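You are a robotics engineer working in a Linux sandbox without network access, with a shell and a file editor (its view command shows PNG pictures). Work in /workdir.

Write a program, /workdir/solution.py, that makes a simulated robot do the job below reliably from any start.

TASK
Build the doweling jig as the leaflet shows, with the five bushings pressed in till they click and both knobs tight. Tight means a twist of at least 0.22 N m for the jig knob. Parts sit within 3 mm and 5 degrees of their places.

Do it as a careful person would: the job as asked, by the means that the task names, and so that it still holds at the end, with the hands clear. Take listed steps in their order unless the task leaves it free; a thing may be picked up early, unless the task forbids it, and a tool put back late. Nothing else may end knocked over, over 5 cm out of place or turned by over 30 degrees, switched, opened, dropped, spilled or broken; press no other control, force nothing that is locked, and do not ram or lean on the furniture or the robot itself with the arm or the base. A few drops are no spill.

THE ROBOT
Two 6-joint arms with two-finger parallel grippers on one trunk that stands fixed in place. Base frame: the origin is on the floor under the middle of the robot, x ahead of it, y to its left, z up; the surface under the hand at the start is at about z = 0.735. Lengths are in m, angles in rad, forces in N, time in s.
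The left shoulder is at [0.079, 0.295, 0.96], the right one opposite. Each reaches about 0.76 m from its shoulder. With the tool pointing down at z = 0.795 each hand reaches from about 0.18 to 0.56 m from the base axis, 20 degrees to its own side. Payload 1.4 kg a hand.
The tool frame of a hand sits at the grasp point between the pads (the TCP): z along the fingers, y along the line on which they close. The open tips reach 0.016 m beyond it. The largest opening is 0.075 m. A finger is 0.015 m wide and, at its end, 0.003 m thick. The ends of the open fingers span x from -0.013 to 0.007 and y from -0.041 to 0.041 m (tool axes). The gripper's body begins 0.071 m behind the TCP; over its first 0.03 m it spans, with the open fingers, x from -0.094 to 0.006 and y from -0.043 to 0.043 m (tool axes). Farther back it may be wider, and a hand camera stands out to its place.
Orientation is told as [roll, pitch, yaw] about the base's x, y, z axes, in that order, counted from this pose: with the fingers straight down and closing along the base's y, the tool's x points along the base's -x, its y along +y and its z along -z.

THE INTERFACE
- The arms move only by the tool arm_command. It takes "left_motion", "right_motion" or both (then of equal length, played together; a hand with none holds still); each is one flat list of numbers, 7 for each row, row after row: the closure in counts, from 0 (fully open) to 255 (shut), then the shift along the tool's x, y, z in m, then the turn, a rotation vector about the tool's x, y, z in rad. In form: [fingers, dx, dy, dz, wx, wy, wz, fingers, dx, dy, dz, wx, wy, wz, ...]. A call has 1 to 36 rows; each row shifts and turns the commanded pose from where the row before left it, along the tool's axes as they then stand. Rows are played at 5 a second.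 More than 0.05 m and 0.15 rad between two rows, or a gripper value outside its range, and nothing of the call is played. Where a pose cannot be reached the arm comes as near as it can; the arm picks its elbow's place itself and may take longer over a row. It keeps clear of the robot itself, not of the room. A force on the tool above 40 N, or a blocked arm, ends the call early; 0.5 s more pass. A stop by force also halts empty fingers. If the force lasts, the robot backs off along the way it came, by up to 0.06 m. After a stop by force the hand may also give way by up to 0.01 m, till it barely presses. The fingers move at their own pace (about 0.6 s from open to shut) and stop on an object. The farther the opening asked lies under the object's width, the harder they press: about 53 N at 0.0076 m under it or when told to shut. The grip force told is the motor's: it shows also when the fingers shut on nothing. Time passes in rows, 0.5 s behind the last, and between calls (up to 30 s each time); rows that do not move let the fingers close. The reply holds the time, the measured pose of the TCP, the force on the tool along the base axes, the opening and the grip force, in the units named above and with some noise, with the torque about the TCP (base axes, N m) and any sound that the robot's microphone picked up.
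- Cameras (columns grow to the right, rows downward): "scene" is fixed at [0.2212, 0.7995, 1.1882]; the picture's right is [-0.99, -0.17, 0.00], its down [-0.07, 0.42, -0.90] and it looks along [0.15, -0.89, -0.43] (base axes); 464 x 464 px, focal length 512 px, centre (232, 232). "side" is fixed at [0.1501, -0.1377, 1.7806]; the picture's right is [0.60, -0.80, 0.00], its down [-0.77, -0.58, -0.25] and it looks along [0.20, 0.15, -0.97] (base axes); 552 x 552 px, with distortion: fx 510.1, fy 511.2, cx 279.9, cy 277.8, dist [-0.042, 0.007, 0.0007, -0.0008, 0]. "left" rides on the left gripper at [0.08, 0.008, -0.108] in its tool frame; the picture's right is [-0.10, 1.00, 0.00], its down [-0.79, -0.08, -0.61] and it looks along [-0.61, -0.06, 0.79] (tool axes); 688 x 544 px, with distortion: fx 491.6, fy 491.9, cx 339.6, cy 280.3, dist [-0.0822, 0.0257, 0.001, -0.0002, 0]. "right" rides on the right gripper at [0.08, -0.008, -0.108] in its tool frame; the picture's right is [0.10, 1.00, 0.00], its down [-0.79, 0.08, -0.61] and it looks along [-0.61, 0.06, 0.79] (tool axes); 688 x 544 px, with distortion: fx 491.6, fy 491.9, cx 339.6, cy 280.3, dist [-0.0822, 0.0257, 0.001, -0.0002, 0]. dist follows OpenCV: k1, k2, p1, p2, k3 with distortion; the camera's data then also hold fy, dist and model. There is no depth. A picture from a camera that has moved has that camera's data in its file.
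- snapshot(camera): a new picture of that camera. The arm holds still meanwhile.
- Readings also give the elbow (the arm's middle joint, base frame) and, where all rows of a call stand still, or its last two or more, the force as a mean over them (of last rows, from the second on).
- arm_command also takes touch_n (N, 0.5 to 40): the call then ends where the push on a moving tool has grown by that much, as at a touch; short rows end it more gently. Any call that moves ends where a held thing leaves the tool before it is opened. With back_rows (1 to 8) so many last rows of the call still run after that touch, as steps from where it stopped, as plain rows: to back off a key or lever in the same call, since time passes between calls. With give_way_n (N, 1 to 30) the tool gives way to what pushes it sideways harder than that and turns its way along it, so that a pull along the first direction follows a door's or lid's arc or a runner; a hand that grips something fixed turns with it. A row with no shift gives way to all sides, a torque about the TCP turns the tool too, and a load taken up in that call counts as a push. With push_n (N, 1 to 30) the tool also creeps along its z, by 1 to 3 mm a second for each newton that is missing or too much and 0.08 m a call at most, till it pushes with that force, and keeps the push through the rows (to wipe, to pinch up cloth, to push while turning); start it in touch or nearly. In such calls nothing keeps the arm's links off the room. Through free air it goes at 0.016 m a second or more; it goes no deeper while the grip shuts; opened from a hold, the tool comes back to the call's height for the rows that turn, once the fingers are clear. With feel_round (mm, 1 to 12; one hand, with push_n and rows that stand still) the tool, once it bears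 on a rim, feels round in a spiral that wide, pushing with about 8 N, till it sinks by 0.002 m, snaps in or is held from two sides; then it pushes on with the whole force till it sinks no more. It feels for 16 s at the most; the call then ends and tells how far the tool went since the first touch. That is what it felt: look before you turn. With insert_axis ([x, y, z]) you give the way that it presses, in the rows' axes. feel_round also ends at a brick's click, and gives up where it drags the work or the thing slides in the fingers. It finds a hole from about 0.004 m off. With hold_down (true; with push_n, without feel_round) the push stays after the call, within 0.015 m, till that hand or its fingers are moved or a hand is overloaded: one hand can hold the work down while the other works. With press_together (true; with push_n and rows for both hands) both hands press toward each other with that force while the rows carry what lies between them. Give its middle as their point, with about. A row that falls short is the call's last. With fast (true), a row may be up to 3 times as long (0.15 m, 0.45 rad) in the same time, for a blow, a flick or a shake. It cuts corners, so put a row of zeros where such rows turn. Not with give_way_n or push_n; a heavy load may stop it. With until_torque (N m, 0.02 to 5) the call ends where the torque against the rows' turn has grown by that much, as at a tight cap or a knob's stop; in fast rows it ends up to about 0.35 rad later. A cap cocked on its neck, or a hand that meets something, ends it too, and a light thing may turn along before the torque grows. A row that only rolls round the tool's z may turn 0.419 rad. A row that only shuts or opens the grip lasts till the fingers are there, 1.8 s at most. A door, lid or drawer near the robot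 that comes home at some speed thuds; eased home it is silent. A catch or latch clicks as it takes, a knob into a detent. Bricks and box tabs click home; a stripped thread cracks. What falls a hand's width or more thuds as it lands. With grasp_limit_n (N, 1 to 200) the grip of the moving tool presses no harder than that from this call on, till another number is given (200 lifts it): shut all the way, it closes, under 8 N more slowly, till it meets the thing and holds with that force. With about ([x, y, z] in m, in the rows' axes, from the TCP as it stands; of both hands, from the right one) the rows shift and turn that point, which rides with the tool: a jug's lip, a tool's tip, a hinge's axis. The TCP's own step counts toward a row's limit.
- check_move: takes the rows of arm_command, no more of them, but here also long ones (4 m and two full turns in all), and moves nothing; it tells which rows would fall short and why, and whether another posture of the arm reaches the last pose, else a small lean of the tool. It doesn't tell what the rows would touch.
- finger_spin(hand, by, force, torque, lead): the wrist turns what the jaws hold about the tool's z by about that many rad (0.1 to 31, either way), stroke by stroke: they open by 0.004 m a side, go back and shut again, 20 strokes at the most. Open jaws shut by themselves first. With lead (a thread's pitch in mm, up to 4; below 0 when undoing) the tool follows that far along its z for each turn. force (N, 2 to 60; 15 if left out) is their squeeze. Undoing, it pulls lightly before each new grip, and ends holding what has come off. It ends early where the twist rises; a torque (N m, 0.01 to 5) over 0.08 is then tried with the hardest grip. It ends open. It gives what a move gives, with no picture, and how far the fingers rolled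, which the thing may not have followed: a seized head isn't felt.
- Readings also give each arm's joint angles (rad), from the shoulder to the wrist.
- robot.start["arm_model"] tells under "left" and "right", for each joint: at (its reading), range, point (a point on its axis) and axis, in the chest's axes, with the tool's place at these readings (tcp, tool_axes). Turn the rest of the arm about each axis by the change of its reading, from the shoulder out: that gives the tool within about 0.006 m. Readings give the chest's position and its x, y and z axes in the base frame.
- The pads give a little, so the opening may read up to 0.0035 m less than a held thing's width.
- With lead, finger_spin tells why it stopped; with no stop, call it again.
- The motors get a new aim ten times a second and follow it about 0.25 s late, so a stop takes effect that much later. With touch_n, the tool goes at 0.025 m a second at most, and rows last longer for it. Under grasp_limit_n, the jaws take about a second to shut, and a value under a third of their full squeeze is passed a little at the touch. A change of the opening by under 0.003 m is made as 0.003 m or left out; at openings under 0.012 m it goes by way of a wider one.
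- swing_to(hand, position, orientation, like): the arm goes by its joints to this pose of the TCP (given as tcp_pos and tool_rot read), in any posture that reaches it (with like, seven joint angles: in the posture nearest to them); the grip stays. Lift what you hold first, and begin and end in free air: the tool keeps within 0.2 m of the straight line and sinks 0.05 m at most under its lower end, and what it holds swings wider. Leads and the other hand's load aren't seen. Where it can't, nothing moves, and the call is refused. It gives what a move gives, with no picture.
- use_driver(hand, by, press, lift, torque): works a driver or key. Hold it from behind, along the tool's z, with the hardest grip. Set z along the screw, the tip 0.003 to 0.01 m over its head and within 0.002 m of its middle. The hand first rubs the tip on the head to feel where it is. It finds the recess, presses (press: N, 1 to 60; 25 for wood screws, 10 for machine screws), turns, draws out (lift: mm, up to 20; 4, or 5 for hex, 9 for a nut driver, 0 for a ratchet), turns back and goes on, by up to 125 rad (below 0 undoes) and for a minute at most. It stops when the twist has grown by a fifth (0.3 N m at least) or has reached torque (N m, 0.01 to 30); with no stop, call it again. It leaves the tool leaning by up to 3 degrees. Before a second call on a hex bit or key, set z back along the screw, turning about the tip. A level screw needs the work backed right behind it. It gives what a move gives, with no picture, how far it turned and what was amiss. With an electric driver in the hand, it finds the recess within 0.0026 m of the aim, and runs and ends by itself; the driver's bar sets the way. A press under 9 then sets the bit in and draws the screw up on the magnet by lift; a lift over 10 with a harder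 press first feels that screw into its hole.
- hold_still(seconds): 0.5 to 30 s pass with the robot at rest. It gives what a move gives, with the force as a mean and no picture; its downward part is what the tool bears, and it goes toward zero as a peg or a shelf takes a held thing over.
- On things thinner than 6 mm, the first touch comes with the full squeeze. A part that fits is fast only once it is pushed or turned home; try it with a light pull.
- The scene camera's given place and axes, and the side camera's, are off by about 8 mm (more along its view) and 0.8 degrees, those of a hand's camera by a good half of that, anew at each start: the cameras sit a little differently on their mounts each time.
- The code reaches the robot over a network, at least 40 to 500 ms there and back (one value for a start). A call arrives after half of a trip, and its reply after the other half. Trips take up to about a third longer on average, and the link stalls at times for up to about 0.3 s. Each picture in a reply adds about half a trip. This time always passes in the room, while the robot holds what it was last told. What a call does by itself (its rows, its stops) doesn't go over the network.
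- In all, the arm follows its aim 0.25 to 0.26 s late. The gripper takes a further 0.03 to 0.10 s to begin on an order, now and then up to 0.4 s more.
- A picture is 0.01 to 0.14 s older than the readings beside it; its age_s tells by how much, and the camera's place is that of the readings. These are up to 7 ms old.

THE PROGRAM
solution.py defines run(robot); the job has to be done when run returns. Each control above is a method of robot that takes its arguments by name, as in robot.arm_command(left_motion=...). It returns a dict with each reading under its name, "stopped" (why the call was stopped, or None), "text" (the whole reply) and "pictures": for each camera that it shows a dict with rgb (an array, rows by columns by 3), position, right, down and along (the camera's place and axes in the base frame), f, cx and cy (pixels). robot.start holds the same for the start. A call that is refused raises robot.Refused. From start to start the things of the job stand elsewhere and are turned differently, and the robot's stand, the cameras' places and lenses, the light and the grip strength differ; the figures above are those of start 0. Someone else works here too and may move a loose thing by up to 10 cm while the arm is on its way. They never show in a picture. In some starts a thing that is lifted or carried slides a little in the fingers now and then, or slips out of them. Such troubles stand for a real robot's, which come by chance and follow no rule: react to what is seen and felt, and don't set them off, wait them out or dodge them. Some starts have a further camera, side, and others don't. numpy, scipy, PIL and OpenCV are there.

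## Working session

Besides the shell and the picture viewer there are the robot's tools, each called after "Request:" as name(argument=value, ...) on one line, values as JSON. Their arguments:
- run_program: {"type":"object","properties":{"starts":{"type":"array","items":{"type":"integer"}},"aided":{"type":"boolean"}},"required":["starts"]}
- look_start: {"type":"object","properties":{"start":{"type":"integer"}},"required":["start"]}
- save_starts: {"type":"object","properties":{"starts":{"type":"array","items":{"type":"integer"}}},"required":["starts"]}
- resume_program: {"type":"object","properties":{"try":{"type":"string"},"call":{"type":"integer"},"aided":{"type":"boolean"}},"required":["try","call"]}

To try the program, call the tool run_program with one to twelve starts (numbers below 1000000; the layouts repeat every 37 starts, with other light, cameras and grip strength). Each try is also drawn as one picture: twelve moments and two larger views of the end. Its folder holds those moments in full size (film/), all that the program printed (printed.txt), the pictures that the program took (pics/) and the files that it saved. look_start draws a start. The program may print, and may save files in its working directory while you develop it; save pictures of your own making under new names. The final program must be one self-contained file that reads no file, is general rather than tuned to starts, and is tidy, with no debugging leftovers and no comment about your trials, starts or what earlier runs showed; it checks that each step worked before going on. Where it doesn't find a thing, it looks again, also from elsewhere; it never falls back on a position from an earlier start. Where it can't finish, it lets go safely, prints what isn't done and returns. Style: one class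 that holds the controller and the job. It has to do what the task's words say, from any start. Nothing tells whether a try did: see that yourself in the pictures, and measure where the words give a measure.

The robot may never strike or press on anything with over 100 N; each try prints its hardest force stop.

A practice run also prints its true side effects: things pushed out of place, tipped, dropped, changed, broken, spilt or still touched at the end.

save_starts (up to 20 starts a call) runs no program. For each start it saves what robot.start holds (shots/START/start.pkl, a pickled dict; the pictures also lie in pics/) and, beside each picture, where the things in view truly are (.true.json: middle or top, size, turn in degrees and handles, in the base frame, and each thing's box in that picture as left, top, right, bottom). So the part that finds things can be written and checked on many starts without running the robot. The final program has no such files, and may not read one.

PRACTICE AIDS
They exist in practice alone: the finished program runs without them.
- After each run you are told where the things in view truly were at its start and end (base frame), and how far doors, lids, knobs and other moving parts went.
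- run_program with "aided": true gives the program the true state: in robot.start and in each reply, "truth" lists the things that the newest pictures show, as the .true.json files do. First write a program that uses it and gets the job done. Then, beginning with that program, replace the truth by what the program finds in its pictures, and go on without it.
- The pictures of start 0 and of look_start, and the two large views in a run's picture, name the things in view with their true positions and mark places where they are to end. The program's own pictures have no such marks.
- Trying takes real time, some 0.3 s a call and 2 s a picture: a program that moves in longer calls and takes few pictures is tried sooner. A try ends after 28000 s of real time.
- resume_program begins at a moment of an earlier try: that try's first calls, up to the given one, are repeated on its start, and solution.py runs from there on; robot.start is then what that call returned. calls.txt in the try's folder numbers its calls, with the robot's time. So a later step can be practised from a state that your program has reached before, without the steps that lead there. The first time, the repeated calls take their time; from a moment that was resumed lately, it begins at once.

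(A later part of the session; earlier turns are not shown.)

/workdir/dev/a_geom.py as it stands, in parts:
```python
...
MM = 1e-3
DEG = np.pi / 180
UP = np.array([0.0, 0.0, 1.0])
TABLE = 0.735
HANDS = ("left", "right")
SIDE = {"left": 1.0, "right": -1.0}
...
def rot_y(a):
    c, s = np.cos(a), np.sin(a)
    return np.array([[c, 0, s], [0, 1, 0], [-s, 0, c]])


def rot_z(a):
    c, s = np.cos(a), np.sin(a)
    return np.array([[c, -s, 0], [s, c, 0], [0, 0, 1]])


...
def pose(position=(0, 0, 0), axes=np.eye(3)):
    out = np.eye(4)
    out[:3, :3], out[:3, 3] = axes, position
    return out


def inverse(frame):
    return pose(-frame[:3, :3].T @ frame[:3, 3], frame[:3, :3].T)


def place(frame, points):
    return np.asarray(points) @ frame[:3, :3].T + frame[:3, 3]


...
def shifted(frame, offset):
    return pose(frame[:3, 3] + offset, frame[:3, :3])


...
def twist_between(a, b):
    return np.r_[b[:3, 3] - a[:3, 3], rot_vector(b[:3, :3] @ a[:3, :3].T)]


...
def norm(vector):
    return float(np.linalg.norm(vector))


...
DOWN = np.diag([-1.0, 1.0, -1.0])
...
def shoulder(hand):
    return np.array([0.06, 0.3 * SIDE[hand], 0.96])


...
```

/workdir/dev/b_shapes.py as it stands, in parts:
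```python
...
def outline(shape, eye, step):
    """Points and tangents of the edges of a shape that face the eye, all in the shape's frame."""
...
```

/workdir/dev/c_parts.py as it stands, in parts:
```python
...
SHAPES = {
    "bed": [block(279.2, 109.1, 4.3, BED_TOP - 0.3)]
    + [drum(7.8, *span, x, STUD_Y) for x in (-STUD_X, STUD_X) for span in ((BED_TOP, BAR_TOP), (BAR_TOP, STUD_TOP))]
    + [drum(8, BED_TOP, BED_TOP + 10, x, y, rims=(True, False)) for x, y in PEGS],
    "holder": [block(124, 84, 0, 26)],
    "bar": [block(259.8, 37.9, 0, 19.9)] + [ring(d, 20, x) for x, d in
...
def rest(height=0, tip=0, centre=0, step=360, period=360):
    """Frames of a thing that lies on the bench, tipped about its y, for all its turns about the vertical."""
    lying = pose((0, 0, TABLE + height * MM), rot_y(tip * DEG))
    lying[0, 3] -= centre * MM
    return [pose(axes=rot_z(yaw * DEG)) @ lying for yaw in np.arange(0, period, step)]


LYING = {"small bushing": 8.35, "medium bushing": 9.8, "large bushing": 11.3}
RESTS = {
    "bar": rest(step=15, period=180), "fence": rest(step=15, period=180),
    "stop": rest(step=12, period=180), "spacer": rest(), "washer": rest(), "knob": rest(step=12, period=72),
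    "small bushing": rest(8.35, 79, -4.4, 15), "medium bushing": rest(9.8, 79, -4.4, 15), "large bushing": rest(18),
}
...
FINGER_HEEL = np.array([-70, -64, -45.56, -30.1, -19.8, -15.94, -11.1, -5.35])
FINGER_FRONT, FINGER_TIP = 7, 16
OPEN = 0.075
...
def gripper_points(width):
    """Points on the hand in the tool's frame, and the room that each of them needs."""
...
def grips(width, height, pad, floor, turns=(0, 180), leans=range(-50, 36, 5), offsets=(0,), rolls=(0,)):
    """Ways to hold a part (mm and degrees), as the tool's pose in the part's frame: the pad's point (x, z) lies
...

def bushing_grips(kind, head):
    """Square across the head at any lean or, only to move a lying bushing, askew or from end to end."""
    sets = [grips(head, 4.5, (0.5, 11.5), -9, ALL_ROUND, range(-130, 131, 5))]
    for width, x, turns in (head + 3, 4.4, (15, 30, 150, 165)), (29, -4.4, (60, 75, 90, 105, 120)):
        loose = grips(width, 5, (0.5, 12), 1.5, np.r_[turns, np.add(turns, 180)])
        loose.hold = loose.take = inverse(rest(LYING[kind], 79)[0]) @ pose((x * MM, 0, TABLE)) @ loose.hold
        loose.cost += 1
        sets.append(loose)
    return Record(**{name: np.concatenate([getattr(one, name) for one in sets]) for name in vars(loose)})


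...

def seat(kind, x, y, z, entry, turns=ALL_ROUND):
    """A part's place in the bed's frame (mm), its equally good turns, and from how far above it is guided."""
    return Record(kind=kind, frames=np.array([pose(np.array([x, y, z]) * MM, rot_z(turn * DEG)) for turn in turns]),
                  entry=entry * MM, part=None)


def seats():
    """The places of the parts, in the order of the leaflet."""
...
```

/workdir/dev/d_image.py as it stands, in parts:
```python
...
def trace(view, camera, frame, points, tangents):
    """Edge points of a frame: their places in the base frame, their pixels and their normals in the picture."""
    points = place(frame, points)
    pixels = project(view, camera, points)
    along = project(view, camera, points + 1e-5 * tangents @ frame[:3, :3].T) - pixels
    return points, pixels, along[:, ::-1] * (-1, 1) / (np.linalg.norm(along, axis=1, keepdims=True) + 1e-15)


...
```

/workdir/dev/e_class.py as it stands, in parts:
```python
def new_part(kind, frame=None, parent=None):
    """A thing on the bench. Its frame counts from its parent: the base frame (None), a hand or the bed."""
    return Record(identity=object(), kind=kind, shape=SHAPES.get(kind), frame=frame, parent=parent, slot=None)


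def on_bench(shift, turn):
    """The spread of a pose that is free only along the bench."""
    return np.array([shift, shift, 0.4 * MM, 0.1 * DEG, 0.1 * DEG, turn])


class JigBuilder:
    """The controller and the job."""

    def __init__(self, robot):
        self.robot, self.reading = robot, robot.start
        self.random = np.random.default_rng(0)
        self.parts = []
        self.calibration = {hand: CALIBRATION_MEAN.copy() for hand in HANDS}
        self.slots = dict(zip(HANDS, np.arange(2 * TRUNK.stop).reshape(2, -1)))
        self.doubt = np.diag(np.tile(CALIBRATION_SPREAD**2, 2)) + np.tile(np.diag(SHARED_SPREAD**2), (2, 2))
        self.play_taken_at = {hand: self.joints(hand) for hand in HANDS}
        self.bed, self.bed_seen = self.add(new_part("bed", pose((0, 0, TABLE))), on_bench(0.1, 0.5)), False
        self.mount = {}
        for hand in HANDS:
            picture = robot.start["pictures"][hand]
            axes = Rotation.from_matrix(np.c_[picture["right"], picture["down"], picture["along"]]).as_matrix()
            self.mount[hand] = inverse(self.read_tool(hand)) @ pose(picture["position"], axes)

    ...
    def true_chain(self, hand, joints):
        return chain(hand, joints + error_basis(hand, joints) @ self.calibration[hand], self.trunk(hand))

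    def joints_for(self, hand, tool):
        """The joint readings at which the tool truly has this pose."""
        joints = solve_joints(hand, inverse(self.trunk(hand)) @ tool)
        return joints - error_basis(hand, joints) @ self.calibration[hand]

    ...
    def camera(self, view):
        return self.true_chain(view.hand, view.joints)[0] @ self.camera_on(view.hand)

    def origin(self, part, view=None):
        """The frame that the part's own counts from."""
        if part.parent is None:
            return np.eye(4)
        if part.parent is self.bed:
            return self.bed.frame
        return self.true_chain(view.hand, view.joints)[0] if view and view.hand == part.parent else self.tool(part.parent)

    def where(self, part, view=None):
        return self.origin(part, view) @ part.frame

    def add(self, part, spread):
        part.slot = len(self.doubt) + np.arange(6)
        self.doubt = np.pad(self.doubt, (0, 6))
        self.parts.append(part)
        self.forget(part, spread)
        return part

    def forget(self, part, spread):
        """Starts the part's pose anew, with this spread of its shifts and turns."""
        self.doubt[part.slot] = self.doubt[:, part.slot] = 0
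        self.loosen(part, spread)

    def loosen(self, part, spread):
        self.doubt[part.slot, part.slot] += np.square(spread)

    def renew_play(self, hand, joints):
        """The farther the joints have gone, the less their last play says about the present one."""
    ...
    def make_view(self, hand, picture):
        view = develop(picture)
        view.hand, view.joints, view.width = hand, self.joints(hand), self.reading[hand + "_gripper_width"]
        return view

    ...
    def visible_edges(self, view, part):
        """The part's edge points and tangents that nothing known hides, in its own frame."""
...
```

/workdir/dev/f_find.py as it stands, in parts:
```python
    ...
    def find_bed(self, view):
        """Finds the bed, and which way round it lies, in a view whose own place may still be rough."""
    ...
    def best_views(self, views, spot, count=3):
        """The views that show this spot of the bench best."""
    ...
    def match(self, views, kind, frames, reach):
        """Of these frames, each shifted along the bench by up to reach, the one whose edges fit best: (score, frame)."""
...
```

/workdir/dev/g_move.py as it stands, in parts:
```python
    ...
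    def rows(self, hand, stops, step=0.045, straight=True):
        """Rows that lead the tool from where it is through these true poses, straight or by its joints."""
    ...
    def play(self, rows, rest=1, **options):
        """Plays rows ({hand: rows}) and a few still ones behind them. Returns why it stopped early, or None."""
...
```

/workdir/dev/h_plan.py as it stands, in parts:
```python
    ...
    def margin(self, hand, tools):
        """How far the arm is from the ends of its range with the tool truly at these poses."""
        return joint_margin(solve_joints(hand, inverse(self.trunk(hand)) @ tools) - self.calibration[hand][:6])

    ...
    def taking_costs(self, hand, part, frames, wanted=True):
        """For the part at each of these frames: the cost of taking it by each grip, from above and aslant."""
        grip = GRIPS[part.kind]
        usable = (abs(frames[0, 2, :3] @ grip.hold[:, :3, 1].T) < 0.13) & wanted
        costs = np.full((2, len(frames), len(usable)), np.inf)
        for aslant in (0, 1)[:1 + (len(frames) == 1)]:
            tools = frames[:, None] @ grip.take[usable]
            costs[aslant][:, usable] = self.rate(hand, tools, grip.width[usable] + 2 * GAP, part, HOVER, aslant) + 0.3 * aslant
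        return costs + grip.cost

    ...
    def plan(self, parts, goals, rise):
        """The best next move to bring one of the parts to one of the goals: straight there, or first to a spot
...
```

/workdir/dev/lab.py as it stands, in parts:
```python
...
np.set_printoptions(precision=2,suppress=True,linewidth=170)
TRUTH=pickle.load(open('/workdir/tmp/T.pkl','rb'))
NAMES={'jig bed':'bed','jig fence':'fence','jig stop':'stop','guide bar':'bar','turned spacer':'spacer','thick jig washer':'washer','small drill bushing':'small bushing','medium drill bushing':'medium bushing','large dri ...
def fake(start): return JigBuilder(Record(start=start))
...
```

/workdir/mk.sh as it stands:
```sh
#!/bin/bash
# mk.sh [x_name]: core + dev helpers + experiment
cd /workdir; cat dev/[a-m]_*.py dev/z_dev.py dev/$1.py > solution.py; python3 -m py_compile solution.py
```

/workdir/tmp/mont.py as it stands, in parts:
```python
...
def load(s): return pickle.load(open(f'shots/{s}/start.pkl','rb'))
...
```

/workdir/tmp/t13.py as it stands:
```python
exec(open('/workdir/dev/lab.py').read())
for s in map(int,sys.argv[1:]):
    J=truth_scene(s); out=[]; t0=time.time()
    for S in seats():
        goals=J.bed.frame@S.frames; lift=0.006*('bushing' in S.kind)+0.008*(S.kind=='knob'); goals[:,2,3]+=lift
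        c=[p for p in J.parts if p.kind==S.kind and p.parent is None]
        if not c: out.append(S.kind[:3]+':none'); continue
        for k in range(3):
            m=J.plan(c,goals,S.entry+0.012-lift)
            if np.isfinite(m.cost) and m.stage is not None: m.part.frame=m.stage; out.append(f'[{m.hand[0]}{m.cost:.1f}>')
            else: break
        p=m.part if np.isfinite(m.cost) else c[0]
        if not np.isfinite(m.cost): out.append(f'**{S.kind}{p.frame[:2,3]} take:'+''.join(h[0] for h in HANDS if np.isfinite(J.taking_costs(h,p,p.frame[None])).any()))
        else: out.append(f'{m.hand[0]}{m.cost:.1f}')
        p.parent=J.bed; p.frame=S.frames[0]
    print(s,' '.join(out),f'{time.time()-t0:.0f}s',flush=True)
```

```bash
cd /workdir; export OMP_NUM_THREADS=1; python3 - <<'E'
s=open('/workdir/dev/c_parts.py').read()
a=s.index('def bushing_grips'); b=s.index('def seat(')
s=s[:a]+'''def lying_grips(kind, head):
    """For a bushing on its side: square across the head, as deep as the bench allows, or, only to move it,
    askew or from end to end."""
    lying = rest(LYING[kind], 79)[0]
    square = grips(head, 4.5, (0.5, 11.5), -9, np.add.outer((0, 180), range(-30, 31, 10)).ravel(), range(-130, 131, 5))
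    tools = lying @ square.hold
    tips = np.array([(x, side * (head / 2 + GAP / MM + 1), FINGER_TIP) for x in (FINGER_FRONT, FINGER_HEEL[-1]) for side in (-1, 1)])
    back = np.maximum(TABLE + MM - tools[:, 2, 3] - (tools[:, 2, :3] @ tips.T * MM).min(1), 0) / np.maximum(-tools[:, 2, 2], 0.01)
    square.hold[:, :3, 3] -= back[:, None] * square.hold[:, :3, 2]
    square.take, square.cost = square.hold, 3 * abs(tools[:, 2, 1]) + back / (2 * MM)
    sets = [Record(**{name: values[back < 2.3 * MM] for name, values in vars(square).items()})]
    for width, x, turns in (head + 3, 4.4, (15, 30, 150, 165)), (29, -4.4, (60, 75, 90, 105, 120)):
        loose = grips(width, 5, (0.5, 12), 1.5, np.r_[turns, np.add(turns, 180)])
        loose.hold = loose.take = inverse(lying) @ pose((x * MM, 0, TABLE)) @ loose.hold
        loose.cost += 1
        sets.append(loose)
    return Record(**{name: np.concatenate([getattr(one, name) for one in sets]) for name in vars(loose)})


GAP, LET_GO, HOVER = 4 * MM, 3 * MM, 45 * MM
DEAR, DETOUR = 4.0, 1.5
ALL_ROUND, ROLLS = range(0, 360, 15), (0, -6, 6, -12, 12, -18, 18, -25, 25)
HEADS = {"small bushing": 17, "medium bushing": 20, "large bushing": 23}
GRIPS = {
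    "stop": grips(22, 19, (-2, 7), 8, rolls=ROLLS),
    "fence": grips(20, 22, (-2, 6), 9, offsets=(0, -20, 20, -40, 40), rolls=ROLLS),
    "bar": grips(38, 11, (-2, 8), 2.5, offsets=(0, -16, 16, -47, 47)),
    "spacer": grips(30, 27, (-2, 6), 12, ALL_ROUND),
    "washer": grips(26, 4, (0.5, 12), 1.5, ALL_ROUND),
    "knob": grips(38, 20, (-1, 8), 8, range(18, 360, 36)),
    **{kind: grips(head, 4.5, (0.5, 11.5), -9, ALL_ROUND) for kind, head in HEADS.items()},
}
LYING_GRIPS = {kind: lying_grips(kind, head) for kind, head in HEADS.items()}


def grips_for(part):
    return (GRIPS if part.frame[2, 2] > 0.7 else LYING_GRIPS)[part.kind]


'''+s[b:]
open('/workdir/dev/c_parts.py','w').write(s)
s=open('/workdir/dev/h_plan.py').read()
s=s.replace("GRIPS[part.kind]","grips_for(part)").replace("        usable = (abs(frames[0, 2, :3] @ grip.hold[:, :3, 1].T) < 0.13) & wanted\n","        usable = np.broadcast_to(wanted, grip.cost.shape)\n")
open('/workdir/dev/h_plan.py','w').write(s)
E
(python3 tmp/t13.py $(seq 0 18) > tmp/a.txt 2>&1 & python3 tmp/t13.py $(seq 19 36) > tmp/b.txt 2>&1; wait); cat tmp/a.txt tmp/b.txt | grep -E '\*\*|[5-9]\.[0-9]|Error'; tail -3 tmp/a.txt
```

```text
3 r4.5 r7.4 l1.0 [l1.9> r0.4 r1.6 l1.9 l1.0 **large bushing[0.72 0.1 ] take: **medium bushing[ 0.71 -0.22] take: l4.0 r1.2 r0.2 r1.2 r0.2 10s
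15 r0.2 r0.8 r0.0 r0.4 r0.0 r1.0 l2.9 r0.0 [r5.1> r1.0 r3.5 r0.0 r0.0 r0.0 r0.0 17s
27 r1.0 r2.8 r0.2 r2.7 r0.0 r1.9 r1.0 r0.0 [r5.3> r1.0 [l2.5> r1.0 r0.2 r0.4 r0.2 r0.0 15s
28 r0.2 r1.6 r0.0 r0.2 r0.0 [r2.5> r1.0 [l4.1> r1.0 r0.0 **medium bushing[0.71 0.01] take: [r4.1> r1.0 r0.0 r0.5 r0.0 r0.1 28s
34 r0.2 r4.2 r0.5 r1.2 r0.3 l1.0 [l5.0> r1.0 r0.5 [l5.3> r1.0 l2.1 r0.5 r0.0 r0.5 r0.7 34s
16 r0.2 r0.0 r0.0 r0.7 r0.0 [r2.5> r1.0 l1.1 r0.0 [r3.0> l1.0 [l2.6> r1.0 r0.0 r0.0 r0.0 kno:none 20s
17 [r2.0> r0.5 r2.3 r0.0 r1.2 r0.0 l1.5 l2.1 l1.6 r2.6 [r2.5> r1.0 r0.0 r0.0 r0.0 r0.4 10s
18 r0.2 r3.0 r0.4 r0.4 r0.0 l1.7 [l2.5> r1.0 r0.0 [l3.2> r1.0 [l4.4> r1.0 r0.4 r1.1 r0.4 r0.4 12s
```

```bash
cd /workdir; export OMP_NUM_THREADS=1
python3 - <<'E'
s=open('/workdir/dev/e_class.py').read()
s=s.replace("        self.parts = []\n","        self.parts, self.closure = [], dict.fromkeys(HANDS, 0)\n")
s=s.replace('''class JigBuilder:''','''class Mishap(Exception):
    """A step that did not work."""


class JigBuilder:''')
open('/workdir/dev/e_class.py','w').write(s)
E
cat >> dev/g_move.py <<'E'

    def set_jaws(self, hand, width):
        self.closure[hand] = float(np.clip(255 * (1 - width / OPEN), 0, 255))

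    def work_jaws(self, hand, width):
        self.set_jaws(hand, width)
        self.play({hand: [[0] * 6]}, rest=1)
        return self.reading[hand + "_gripper_width"]

    def lifted(self, hand, tool, points, height):
        """A pose in reach, about above this one, at which all the hand's points are so high over the bench."""
        raised = shifted(tool, UP * max(TABLE + height - place(tool, points)[:, 2].min(), 0))
        inward = (shoulder(hand) - tool[:3, 3]) * (1, 1, 0)
        tries = np.array([shifted(raised, inward / norm(inward) * pull) for pull in (0, 0.02, 0.05, 0.08, -0.03, 0.12, -0.07, 0.16)])
        return tries[np.argmax(np.minimum(self.margin(hand, tries), 0.05))]

    def travel(self, hand, goal):
        """Takes the hand and what it holds through free air to this pose."""
        held = [part for part in self.parts if part.parent == hand]
        points, slack = gripper_points(max(self.reading[hand + "_gripper_width"], OPEN * (1 - self.closure[hand] / 255)))
        for part in held:
            body = np.vstack([outline(part.shape, eye, 0.008)[0] for eye in (UP, -UP)])
            points, slack = np.vstack([points, place(part.frame, body)]), np.r_[slack, np.full(len(body), 2 * MM)]
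        start, best = self.tool(hand), None
        for height in 0, 0.08, 0.14, 0.18, 0.23:
            stops = [self.lifted(hand, end, points, height) for end in (start, goal) if height] + [goal]
            postures = [self.joints(hand)] + [self.joints_for(hand, stop) for stop in stops]
            way = np.array([self.true_chain(hand, joints)[0] for a, b in zip(postures, postures[1:])
                            for joints in np.linspace(a, b, 2 + int(abs(b - a).max() / 0.04))])
            room = self.room(points @ way[:, :3, :3].swapaxes(1, 2) + way[:, None, :3, 3], slack, held)
            needed = np.min([room[end] + 0.2 * np.linalg.norm(way[:, :3, 3] - way[end, :3, 3], axis=1) for end in (0, -1)], 0)
            spare = min((room - np.minimum(needed, 0.022)).min() + 2 * MM, 0)
            if best is None or spare > best[0]:
                best = spare, stops
            if spare == 0:
                break
        stops = [stop for stop, last in zip(best[1], [start] + best[1]) if stop is goal or norm(twist_between(last, stop)) > 5 * MM]
        if self.play({hand: self.rows(hand, stops, straight=False)}):
            raise Mishap(f"the {hand} arm was stopped on its way")

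    def settle(self, hand, aim, across=0.6 * MM, along=1.5 * MM, points=((0, 0, 0.01),), tries=5):
        """Works the soft arm up to this pose, till these points of the tool's frame are near enough. True if so."""
        for _ in range(tries):
            miss = place(self.tool(hand), points) - place(aim, points)
            if np.hypot(miss[:, 0], miss[:, 1]).max() < across and abs(miss[:, 2]).max() < along:
                return True
            self.play({hand: self.rows(hand, [aim], 0.015)})
        return False

    def make_way(self, hand):
        """Parks the other arm."""
        other = HANDS[hand == "left"]
        parked = pose((0.24, 0.42 * SIDE[other], 0.99), rot_z(0.5 * SIDE[other]) @ DOWN)
        if norm(self.tool(other)[:3, 3] - parked[:3, 3]) > 0.04:
            self.travel(other, parked)
E
cat > dev/i_act.py <<'E'

    # ------------------------------------------------------------ handling parts

    def carry_over(self, part, parent, spread):
        """From now on the part rides with this parent."""
        frame = self.where(part)
        part.parent = parent
        part.frame = inverse(self.origin(part)) @ frame
        self.forget(part, spread)

    def pick(self, move):
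        part, hand = move.part, move.hand

        def aim(back):
            tool = self.where(part) @ move.take
            return shifted(tool, back * (-tool[:3, 2] if move.aslant else UP))

        self.make_way(hand)
        self.set_jaws(hand, move.width + 2 * GAP + 0.012)
        self.travel(hand, aim(HOVER))
        self.loosen(part, on_bench(2 * MM, 0))
        if self.sight(self.look(hand), part, 0.3) < 0.3:
            raise Mishap(f"the {part.kind} is not where it was")
        self.set_jaws(hand, move.width + 2 * GAP)
        self.settle(hand, aim(0.03), 2 * MM, 5 * MM)
        self.settle(hand, aim(0.008), 1 * MM, 3 * MM)
        self.settle(hand, aim(0), 1 * MM, 1 * MM)
        width = self.work_jaws(hand, 0)
        if not -5 * MM < width - move.width < 3 * MM:
            raise Mishap(f"the fingers missed the {part.kind}")
        self.carry_over(part, hand, np.r_[np.array([1, 0.5, 1]) * MM, np.array([0.7, 1.5, 0.7]) * DEG])
        nominal = inverse(move.hold)
        part.frame = shifted(nominal, (part.frame[:3, 3] - nominal[:3, 3]) * (1, 0, 1))
        tool = self.tool(hand)
        self.play({hand: self.rows(hand, [shifted(tool, 0.008 * UP), shifted(tool, 0.008 * UP + HOVER * (-tool[:3, 2] if move.aslant else UP))], 0.025)}, rest=0)
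E
cat > dev/z_dev.py <<'E'


# ==== development only ====
import pickle as _pk, time as _time, os as _os, re as _re
np.set_printoptions(precision=2, suppress=True, linewidth=170)
class Spy:
    def __init__(s, robot, n=0):
        s.r=robot; s.start=robot.start; s.Refused=robot.Refused; s.n=n; s.f=open('log.pkl','wb'); s.put('start',{},robot.start); s.truth=robot.start.get('truth')
    def put(s,name,kw,o):
        o=dict(o); o['pictures']={k:{a:b for a,b in p.items() if a!='rgb'} for k,p in o.get('pictures',{}).items()}; o.pop('arm_model',None)
        _pk.dump((s.n,name,kw,o),s.f); s.f.flush()
    def __getattr__(s,name):
        def f(**kw):
            o=getattr(s.r,name)(**kw); s.n+=1; s.put(name,kw,o)
            if o.get('truth'): s.truth=o['truth']
            return o
        return f
START=int(_re.findall(r'start(\d+)',_os.getcwd())[-1]) if 'start' in _os.getcwd() else 0
_NAMES={'jig bed':'bed','jig fence':'fence','jig stop':'stop','guide bar':'bar','turned spacer':'spacer','thick jig washer':'washer','small drill bushing':'small bushing','medium drill bushing':'medium bushing','large drill bushing':'large bushing','jig knob':'knob','bushing holder':'holder'}
def _truth_frame(t):
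    k=_NAMES[t['name']]; c=np.array(t['centre']); yaw=t['yaw']*DEG
    if k=='stop': yaw+=np.pi/2
    if 'bushing' in k: return shifted(pose(axes=rot_z(yaw+np.pi))@RESTS[k][0],(*c[:2],0))
    return pose((*c[:2],TABLE),rot_z(yaw))
def _plain(x):
    if isinstance(x,Record): return ('R',{k:_plain(v) for k,v in vars(x).items() if k!='identity'})
    return x
class Dev(JigBuilder):
    quiet=False; trace_calls=False
    def note(s,*a): print(f"[{s.robot.n} {s.reading['t']:.0f}s]",*a,flush=True)
    def call(s,control,**kw):
        r=super().call(control,**kw); extra=[l for l in s.reading['text'].split('\n') if not _re.match(r'(t:|left_|right_|chest|left joints|right joints)',l)]
        if r or extra: s.note('  !',control,r,extra)
        return r
    def sight(s,view,part,needed=0.4):
        a=s.where(part,view); t=s.true_chain(view.hand,view.joints)[0]; r=super().sight(view,part,needed); b=s.where(part,view); t2=s.true_chain(view.hand,view.joints)[0]
        if not s.quiet:
            d=twist_between(inverse(t)@a,inverse(t2)@b); s.note(f'  sight {part.kind} {r:.2f} in tool',d[:3]/MM,d[3:]/DEG)
            s.shown=(view,); s.draw(view)
        return r
    def draw(s,view):
        im=view.rgb[...,::-1].copy()
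        for p in s.parts:
            e=s.visible_edges(view,p)
            if len(e[0]):
                for u in trace(view,s.camera(view),s.where(p,view),*e)[1]: cv2.circle(im,tuple(int(k) for k in np.round(u).clip(-9,1e4)),0,(255,0,255),-1)
        cv2.imwrite(f'v{view.n:03d}.jpg',im[::-1,::-1],[1,93])
    def look(s,hand):
        v=super().look(hand); v.n=s.robot.n
        if not s.quiet: _pk.dump((s.state(),{k:x for k,x in vars(v).items() if k in('hand','joints','width','focal','centre','rgb','n')}),open(f'view{v.n:03d}.pkl','wb'))
        return v
    def state(s):
        return _pk.dumps({k:v for k,v in vars(s).items() if k not in('robot','reading','shown','views')}|{'reading':{k:v for k,v in s.reading.items() if k not in('pictures','arm_model')}})
    def checkpoint(s,tag):
        open(f'cp{s.robot.n:03d}.pkl','wb').write(s.state()); s.note('== checkpoint',tag)
    def restore(s,run,n):
        vars(s).update(_pk.load(open(f'/workdir/runs/{run}/cp{n:03d}.pkl','rb'))); s.robot.n=n
        for p in s.parts: p.shape=SHAPES.get(p.kind,p.shape)
    def cheat_survey(s):
        s.quiet=True; V=[]
        for i in range(6):
            s.play({h:s.rows(h,[pose(c[:3],rot_z(c[4])@rot_y(c[3])@DOWN)],straight=False) for h in HANDS for c in [SURVEY[h][i]]},rest=2)
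            V+=[s.look(h) for h in HANDS]
        for i in(1,6,3,4,5,0,2,7,8,9,10,11):
            v=V[i]; s.renew_play(v.hand,v.joints); s.find_bed(v) if i in(1,6) else s.sight(v,s.bed,0.55)
        TR=_pk.load(open('/workdir/tmp/T.pkl','rb'))[START%37]; G=s.bed.frame@inverse(_truth_frame([t for t in TR if t['name']=='jig bed'][0]))
        for t in TR:
            k=_NAMES.get(t['name'])
            if k and k!='bed':
                p=s.add(new_part(k,G@_truth_frame(t)),on_bench(2*MM,(2 if k in('knob','stop','fence','bar','holder') or t['tilt'] else 0)*DEG))
                for v in s.best_views(V,p.frame[:3,3]+0.02*UP): s.renew_play(v.hand,v.joints); s.sight(v,p,0.55)
        s.bench_area=cv2.convexHull(np.array([p.frame[:2,3] for p in s.parts],np.float32)); s.quiet=False
SURVEY = {
    "left": ((0.35, 0.33, 1.01, -0.35, -1.3), (0.4, 0.31, 0.98, 0.15, -1.3), (0.36, 0.19, 1.03, -0.3, -1.3),
             (0.36, 0.09, 1.01, -0.15, -1.2), (0.46, 0.08, 0.97, -0.25, 0.1), (0.45, 0.16, 0.99, 0.3, 1.6)),
    "right": ((0.42, -0.39, 0.98, -0.25, 1.3), (0.44, -0.29, 0.98, -0.15, 1.4), (0.42, -0.16, 1.0, 0.25, -1.6),
              (0.46, -0.27, 0.97, -0.05, -1.6), (0.39, -0.41, 0.97, 0.05, -1.7), (0.39, -0.39, 0.99, 0.25, -1.9)),
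}
E
cat > dev/x_try.py <<'E'
def insert(J,move,S):
    part,hand=move.part,move.hand
    def aim(h): return shifted(J.bed.frame@S.frames[move.goal],h*UP)@inverse(part.frame)
    def off():
        e=twist_between(S.frames[move.goal],inverse(J.bed.frame)@J.where(part)); return np.r_[e[:3]/MM,e[3:]/DEG],J.reading[hand+'_force']
    ends={'fence':55,'bar':110,'stop':13}.get(part.kind,0)*MM; tip=-0.018*('bushing' in part.kind)
    J.travel(hand,aim(S.entry+0.022)); J.settle(hand,aim(S.entry+0.015),3*MM,5*MM)
    for h in 0.008,0.002:
        v=J.look(hand); J.sight(v,J.bed); J.sight(v,part)
        pts=place(part.frame,[(-ends,0,tip),(ends,0,tip)])
        ok=J.settle(hand,aim(S.entry+h),0.5*MM,1.5*MM,pts); J.note('  settled',ok,*off())
    low=0.004*('bushing' in part.kind)
    for h in sorted({max(S.entry-0.007,low),max(S.entry-0.016,low),low},reverse=True):
        J.play({hand:J.rows(hand,[aim(h)],0.005 if h>S.entry-0.02 else 0.012)},rest=2); J.note(f'  down to {h/MM:.0f}',*off())
    J.play({hand:J.rows(hand,[aim(low-0.004)],0.005)},rest=2); J.note('  push',*off())
    v=J.look(hand); J.sight(v,part)
    J.carry_over(part,J.bed,np.r_[1,1,2,0,0,0]*MM+np.r_[0,0,0,1,1,1]*DEG)
    J.work_jaws(hand,move.width+2*LET_GO)
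    J.play({hand:J.rows(hand,[shifted(J.tool(hand),UP*0.045)],0.015)})
    v=J.look(hand); J.sight(v,J.bed); J.sight(v,part); J.note('  placed',*off()); S.part=part
def run(robot):
    J=Dev(Spy(robot)); J.cheat_survey(); J.seats=seats()
    for S in J.seats[:5]:
        J.checkpoint(S.kind)
        move=J.plan([p for p in J.parts if p.kind==S.kind and p.parent is None],J.bed.frame@S.frames,S.entry+0.012)
        J.note('plan',S.kind,move.hand,round(move.cost,1),'stage',move.stage is not None,'lean',np.arccos(-move.hold[2,2])/DEG)
        J.pick(move); J.note('  width',J.reading[move.hand+'_gripper_width'],J.reading[move.hand+'_grasp_force'])
        insert(J,move,S)
    J.checkpoint('end')
E
./mk.sh x_try
```

```text
(no output)
```

Request:
run_program(starts=[14])

```text
start 14: the program ran to its end; ended at 186 s after 155 calls; force stops 1, the hardest at 40 N; side effects: none; picture: runs/010_start14/film.png
truly, at the start (base frame, m): jig bed middle [0.432, -0.14, 0.79], turned -97.0 degrees; jig fence middle [0.541, -0.19, 0.751], turned -101.0 degrees; jig stop middle [0.515, -0.325, 0.749], turned 111.0 degrees; guide bar middle [0.312, -0.127, 0.745], turned -98.0 degrees; turned spacer middle [0.293, 0.1, 0.755], turned -123.0 degrees; thick jig washer middle [0.254, -0.371, 0.739], turned -139.0 degrees; turned spacer middle [0.243, -0.005, 0.755], turned -150.0 degrees; thick jig washer middle [0.279, -0.307, 0.739], turned 39.0 degrees; small drill bushing middle [0.307, 0.035, 0.743], turned 173.0 degrees; medium drill bushing middle [0.611, 0.075, 0.744], turned -76.0 degrees; large drill bushing middle [0.359, 0.065, 0.748], turned -27.0 degrees; medium drill bushing middle [0.322, 0.199, 0.744], turned 60.0 degrees; small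 drill bushing middle [0.536, 0.174, 0.743], turned -151.0 degrees; jig knob middle [0.238, -0.211, 0.748], turned 2.0 degrees; jig knob middle [0.342, -0.401, 0.748], turned -25.0 degrees; bushing holder middle [0.511, 0.089, 0.748], turned -88.0 degrees
truly, at the end (base frame, m): jig bed middle [0.432, -0.14, 0.79], turned -97.0 degrees; jig fence middle [0.459, -0.143, 0.783], turned -97.0 degrees; jig stop middle [0.425, -0.069, 0.781], turned 83.0 degrees; guide bar middle [0.424, -0.14, 0.817], turned -97.0 degrees; turned spacer middle [0.436, -0.031, 0.787], turned -105.0 degrees; thick jig washer middle [0.254, -0.371, 0.739], turned -139.0 degrees; turned spacer middle [0.411, -0.249, 0.787], turned -106.0 degrees; thick jig washer middle [0.279, -0.307, 0.739], turned 39.0 degrees; small drill bushing middle [0.307, 0.035, 0.743], turned 173.0 degrees; medium drill bushing middle [0.611, 0.075, 0.744], turned -76.0 degrees; large drill bushing middle [0.359, 0.065, 0.748], turned -27.0 degrees; medium drill bushing middle [0.322, 0.199, 0.744], turned 60.0 degrees; small drill bushing middle [0.536, 0.174, 0.743], turned -151.0 degrees; jig knob middle [0.238, -0.211, 0.748], turned 2.0 degrees; jig knob middle [0.342, -0.401, 0.748], turned -25.0 degrees; bushing holder middle [0.511, 0.089, 0.748], turned -88.0 degrees
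['stops so far: 1, the hardest at 40 N']
[134 165s]   ! arm_command None ['stops so far: 1, the hardest at 40 N']
[135 166s]   ! arm_command None ['stops so far: 1, the hardest at 40 N']
[136 167s]   ! arm_command None ['stops so far: 1, the hardest at 40 N']
[136 167s]   width 0.0374 50.9
[137 170s]   ! arm_command None ['stops so far: 1, the hardest at 40 N']
[138 171s]   ! arm_command None ['stops so far: 1, the hardest at 40 N']
[139 171s]   sight bed 0.95 in tool [-0.26 -1.02 -2.03] [ 0.22 -0.06  0.11]
[139 171s]   sight bar 0.89 in tool [ 0.36  0.01 -0.32] [ 0.09 -0.18  0.17]
[140 172s]   ! arm_command None ['stops so far: 1, the hardest at 40 N']
[141 173s]   ! arm_command None ['stops so far: 1, the hardest at 40 N']
[142 174s]   ! arm_command None ['stops so far: 1, the hardest at 40 N']
[143 175s]   ! arm_command None ['stops so far: 1, the hardest at 40 N']
[143 175s]   settled True [ 0.3  -0.04 43.8  -0.13 -0.   -0.03] [1.4, 0.9, -1.0]
[144 175s]   sight bed 0.96 in tool [ 0.48 -0.34  1.22] [-0.01  0.06 -0.02]
[144 175s]   sight bar 0.83 in tool [ 0.   -0.03  0.  ] [ 0.09 -0.    0.  ]
[145 176s]   ! arm_command None ['stops so far: 1, the hardest at 40 N']
[146 177s]   ! arm_command None ['stops so far: 1, the hardest at 40 N']
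[147 178s]   ! arm_command None ['stops so far: 1, the hardest at 40 N']
[147 178s]   settled True [-0.   -0.05 38.24 -0.09 -0.09  0.03] [-0.7, -0.1, -1.1]
[148 179s]   ! arm_command None ['stops so far: 1, the hardest at 40 N']
[148 179s]   down to 30 [-1.32  0.8  32.14  0.02 -0.04  0.03] [-0.7, -0.6, -1.3]
[149 181s]   ! arm_command None ['stops so far: 1, the hardest at 40 N']
[149 181s]   down to 21 [ 0.04  0.08 21.23  0.02  0.13 -0.08] [-0.8, 0.2, -0.8]
[150 182s]   ! arm_command None ['stops so far: 1, the hardest at 40 N']
[150 182s]   down to 0 [ 0.7  -0.15  1.1   0.02  0.13 -0.08] [-0.4, -0.6, -0.8]
[151 184s]   ! arm_command None ['stops so far: 1, the hardest at 40 N']
[151 184s]   push [-0.03 -0.55 -0.6   0.02  0.13  0.04] [1.2, 0.2, 2.2]
[152 184s]   sight bar 0.89 in tool [-0.01 -0.02  0.  ] [ 0.06 -0.01 -0.01]
[153 185s]   ! arm_command None ['stops so far: 1, the hardest at 40 N']
[154 186s]   ! arm_command None ['stops so far: 1, the hardest at 40 N']
[155 186s]   sight bed 0.96 in tool [-0.37 -0.96  0.16] [ 0.14 -0.06  0.04]
[155 186s]   sight bar 0.91 in tool [ 0.4   0.3  -0.38] [-0.16  0.08 -0.12]
[155 186s]   placed [ 0.49 -0.33 -0.13  0.02  0.04  0.13] [-0.9, 0.0, -1.3]
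[155 186s] == checkpoint end
```

```bash
cd /workdir; sed -i "s/|chest|left joints|right joints)/|chest|left joints|right joints|stops so far)/" dev/z_dev.py; grep -v "None \['stops so far" runs/010_start14/printed.txt | cut -c1-170 | head -78
```

```text
[18 20s] == checkpoint stop
[18 20s] plan stop right 0.2 stage False lean 19.999999999999993
[21 31s]   sight stop 0.96 in tool [-3.22  1.41  2.03] [-0.08  0.06 -0.09]
[26 37s]   width 0.0213 50.5
[29 40s]   sight bed 0.83 in tool [-4.4   0.44  0.04] [ 0.16 -0.25 -0.03]
[29 40s]   sight stop 0.95 in tool [-0.35  0.11  0.63] [-0.23 -0.09 -0.08]
[34 46s]   settled False [ 1.07 -0.66 20.87 -0.24 -0.05  0.04] [-2.5, -1.3, -0.5]
[35 46s]   sight bed 0.82 in tool [-0.69 -1.15  0.14] [0.09 0.05 0.17]
[35 46s]   sight stop 0.95 in tool [-0.01  0.05  0.02] [-0.07 -0.01 -0.06]
[39 50s]   settled True [-0.02 -0.46 14.88 -0.03 -0.01 -0.08] [-0.4, -0.4, 0.4]
[40 51s]   down to 7 [-0.59  0.63  9.01  0.09  0.04  0.05] [-0.2, -1.3, 0.2]
[41 53s]   down to 0 [ 0.08  0.91 -0.03  0.2   0.09 -0.04] [-1.6, -1.5, 0.7]
[42 54s]   push [-0.48  0.55 -0.53  0.2   0.09  0.08] [-1.1, -0.7, 1.9]
[43 54s]   sight stop 0.94 in tool [-0.    0.02  0.01] [-0.04  0.   -0.02]
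[46 57s]   sight bed 0.84 in tool [-1.23 -0.87  0.01] [ 0.07 -0.07  0.09]
[46 57s]   sight stop 0.94 in tool [ 0.76 -0.27 -0.56] [0.35 0.25 0.  ]
[46 57s]   placed [ 0.42  0.36 -0.08 -0.   -0.24 -0.1 ] [-0.1, -0.4, -1.4]
[46 57s] == checkpoint fence
[46 57s] plan fence right 0.1 stage False lean 14.999999999999995
[48 62s]   sight fence 0.93 in tool [-0.09 -0.94  0.33] [ 0.18 -0.04  0.65]
[53 68s]   width 0.0194 51.5
[56 70s]   sight bed 0.97 in tool [-0.29 -0.19 -0.71] [ 0.04  0.04 -0.12]
[56 70s]   sight fence 0.99 in tool [-0.06  0.01 -0.23] [-0.06  0.65 -0.23]
[61 76s]   settled False [-0.91  1.05 22.4  -0.05  0.09 -0.04] [-0.7, 1.1, -0.2]
[62 76s]   sight bed 0.97 in tool [ 0.7  -0.94 -0.43] [0.16 0.08 0.21]
[62 76s]   sight fence 0.99 in tool [0.02 0.01 0.07] [ 0.    0.11 -0.03]
[65 79s]   settled True [-0.15  0.04 15.51 -0.12  0.05  0.1 ] [-2.7, -0.8, 0.0]
[66 80s]   down to 7 [-0.12 -0.07 10.7  -0.02 -0.07 -0.15] [-0.6, 0.9, 1.5]
[67 82s]   down to 0 [ 0.55 -0.38 -0.51 -0.02  0.04 -0.15] [-3.1, -1.3, 2.1]
[68 83s]   push [ 0.08 -0.64 -0.41 -0.02  0.04 -0.15] [-1.1, 0.5, 1.9]
[69 83s]   sight fence 0.95 in tool [ 0.   -0.02  0.01] [ 0.03  0.04 -0.01]
[72 86s]   sight bed 0.95 in tool [ 0.38 -0.85 -1.04] [0.14 0.07 0.09]
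[72 86s]   sight fence 0.96 in tool [-0.59 -0.14  0.4 ] [ 0.12 -0.07 -0.06]
[72 86s]   placed [-0.17 -0.03 -0.34  0.2   0.04 -0.21] [0.1, 0.7, -0.5]
[72 86s] == checkpoint spacer
[72 86s] plan spacer right 0.0 stage False lean 0.0
[74 91s]   sight spacer 0.95 in tool [-0.12 -5.62 -1.06] [ 0.02 -0.22  0.05]
[83 101s]   width 0.027 51.0
[86 104s]   sight bed 0.84 in tool [ 1.25 -0.26  0.45] [0.02 0.06 0.18]
[86 104s]   sight spacer 0.92 in tool [-1.93  0.06  0.53] [ 0.16  0.64 -0.  ]
[89 107s]   settled True [ 0.12 -0.05 84.1  -0.14 -0.23  0.02] [0.2, -1.1, -0.5]
[90 107s]   sight bed 0.81 in tool [ 0.21 -0.51  0.16] [0.05 0.05 0.01]
[90 107s]   sight spacer 0.92 in tool [-0.05  0.02  0.07] [-0.09  0.01  0.  ]
[94 112s]   settled True [-0.35  0.05 78.44 -0.01  0.26  0.02] [0.7, 0.8, 0.1]
[95 113s]   down to 70 [-0.14 -0.54 73.62  0.06  0.16  0.13] [1.0, -0.4, -0.8]
[96 115s]   down to 61 [-0.77 -0.03 65.05  0.02  0.31  0.02] [-1.0, -0.2, 0.0]
[97 117s]   down to 0 [-0.75  0.04 56.26  2.12  0.03 -0.03] [-5.3, -0.1, 21.9]
[98 120s]   ! arm_command stopped in row 12 (right hand): the force on the tool passed its limit at 40 N (the readings are from after the stop); the commanded pose is now
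[98 120s]   push [  1.36   0.1  -14.76  -0.09  -1.54  -0.24] [2.0, 2.5, 0.7]
[99 120s]   sight spacer 0.36 in tool [0. 0. 0.] [0. 0. 0.]
[102 122s]   sight bed 0.75 in tool [ 0.86 -0.75 -0.16] [0.16 0.23 0.24]
[102 122s]   sight spacer 0.50 in tool [-1.29 -0.25  3.09] [ 1.04 -0.07  0.03]
[102 122s]   placed [  0.71  -0.19 -18.06   0.47  -0.59  -0.34] [0.0, 0.4, -0.1]
[102 122s] == checkpoint spacer
[102 122s] plan spacer right 0.0 stage False lean 0.0
[104 130s]   sight spacer 0.94 in tool [-0.67  2.69 -0.89] [0.09 0.12 0.03]
[109 136s]   width 0.027 50.9
[112 140s]   sight bed 0.84 in tool [-1.2  -0.12  0.17] [-0.02 -0.07  0.25]
[112 140s]   sight spacer 0.93 in tool [0.81 0.26 0.08] [-0.28  0.79  0.  ]
[117 145s]   settled False [ 0.    0.95 86.07  0.39  0.13 -0.06] [1.3, 0.6, -0.8]
[118 145s]   sight bed 0.85 in tool [-0.38 -0.08 -0.03] [ 0.03 -0.03  0.05]
[118 145s]   sight spacer 0.93 in tool [ 0.02  0.01 -0.01] [-0.02  0.01  0.  ]
[120 147s]   settled True [-0.23 -0.25 79.61  0.05  0.1  -0.04] [-0.3, -0.1, 0.2]
[121 149s]   down to 70 [-0.11  0.08 70.53 -0.01  0.08 -0.04] [0.3, 0.1, 0.9]
[122 150s]   down to 61 [-0.52 -0.33 59.97  0.04  0.1  -0.04] [-0.3, -0.1, 0.1]
[123 152s]   down to 0 [-0.28 -0.61 -0.47 -0.02  0.08 -0.04] [0.9, 0.2, -0.5]
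[124 153s]   push [-0.21 -0.37 -0.76  0.03  0.09 -0.04] [-1.0, 0.0, 2.7]
[125 153s]   sight spacer 0.82 in tool [ 0.   -0.01 -0.02] [-0.01 -0.03 -0.  ]
[128 156s]   sight bed 0.84 in tool [-0.04 -0.01  0.68] [0.09 0.05 0.17]
[128 156s]   sight spacer 0.86 in tool [ 0.   -0.26 -0.7 ] [0.08 0.07 0.  ]
[128 156s]   placed [-0.05  0.03 -0.12  0.07  0.03 -0.2 ] [-0.4, 0.1, -0.7]
[128 156s] == checkpoint bar
[128 156s] plan bar right 0.0 stage False lean 0.0
[130 160s]   sight bar 0.98 in tool [-0.69  0.64 -0.37] [-0.01  0.04 -0.13]
[136 167s]   width 0.0374 50.9
[139 171s]   sight bed 0.95 in tool [-0.26 -1.02 -2.03] [ 0.22 -0.06  0.11]
[139 171s]   sight bar 0.89 in tool [ 0.36  0.01 -0.32] [ 0.09 -0.18  0.17]
[143 175s]   settled True [ 0.3  -0.04 43.8  -0.13 -0.   -0.03] [1.4, 0.9, -1.0]
```

```bash
cd /workdir; python3 - <<'E'
import cv2,numpy as np
ims=[cv2.imread(f'runs/010_start14/v{n:03d}.jpg') for n in (90,99,102,118)]
cv2.imwrite('tmp/m.png',np.vstack([np.hstack(ims[:2]),np.hstack(ims[2:])]))
import pickle
f=open('runs/010_start14/log.pkl','rb')
while True:
    try: e=pickle.load(f)
    except EOFError: break
    if 94<=e[0]<=101 and e[1]!='snapshot': o=e[3]; print(e[0],o['right_tcp_pos'],o['right_tool_rot'],o['right_force'],o['right_torque'],o['right_gripper_width'],o['right_grasp_force'],len(e[2]['right_motion'])//7,o['stopped'])
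E
```

```text
94 [0.442, -0.0312, 0.8806] [0.01, 0.035, 2.513] [0.7, 0.8, 0.1] [0.0, 0.01, -0.01] 0.027 51.2 2 None
95 [0.4414, -0.0312, 0.8758] [0.011, 0.037, 2.515] [1.0, -0.4, -0.8] [0.0, 0.01, -0.04] 0.027 50.4 4 None
96 [0.442, -0.0306, 0.8672] [0.009, 0.035, 2.513] [-1.0, -0.2, 0.0] [-0.02, 0.01, 0.01] 0.027 51.2 5 None
97 [0.4412, -0.03, 0.8588] [-0.007, 0.07, 2.511] [-5.3, -0.1, 21.9] [0.03, 0.41, 0.07] 0.027 51.8 8 None
98 [0.4421, -0.0308, 0.7876] [0.038, 0.05, 2.51] [2.0, 2.5, 0.7] [0.0, 0.01, -0.03] 0.027 51.5 15 stopped in row 12 (right hand): the force on the tool passed its limit at 40 N (the readings are from after the stop); the commanded pose is now the measured one
100 [0.4419, -0.0307, 0.7875] [0.038, 0.05, 2.51] [0.7, 1.7, 0.2] [0.0, 0.0, 0.0] 0.036 0.1 2 None
101 [0.4402, -0.0329, 0.8249] [0.049, 0.049, 2.51] [0.0, 0.4, -0.1] [-0.03, -0.05, 0.01] 0.036 0.1 5 None
```

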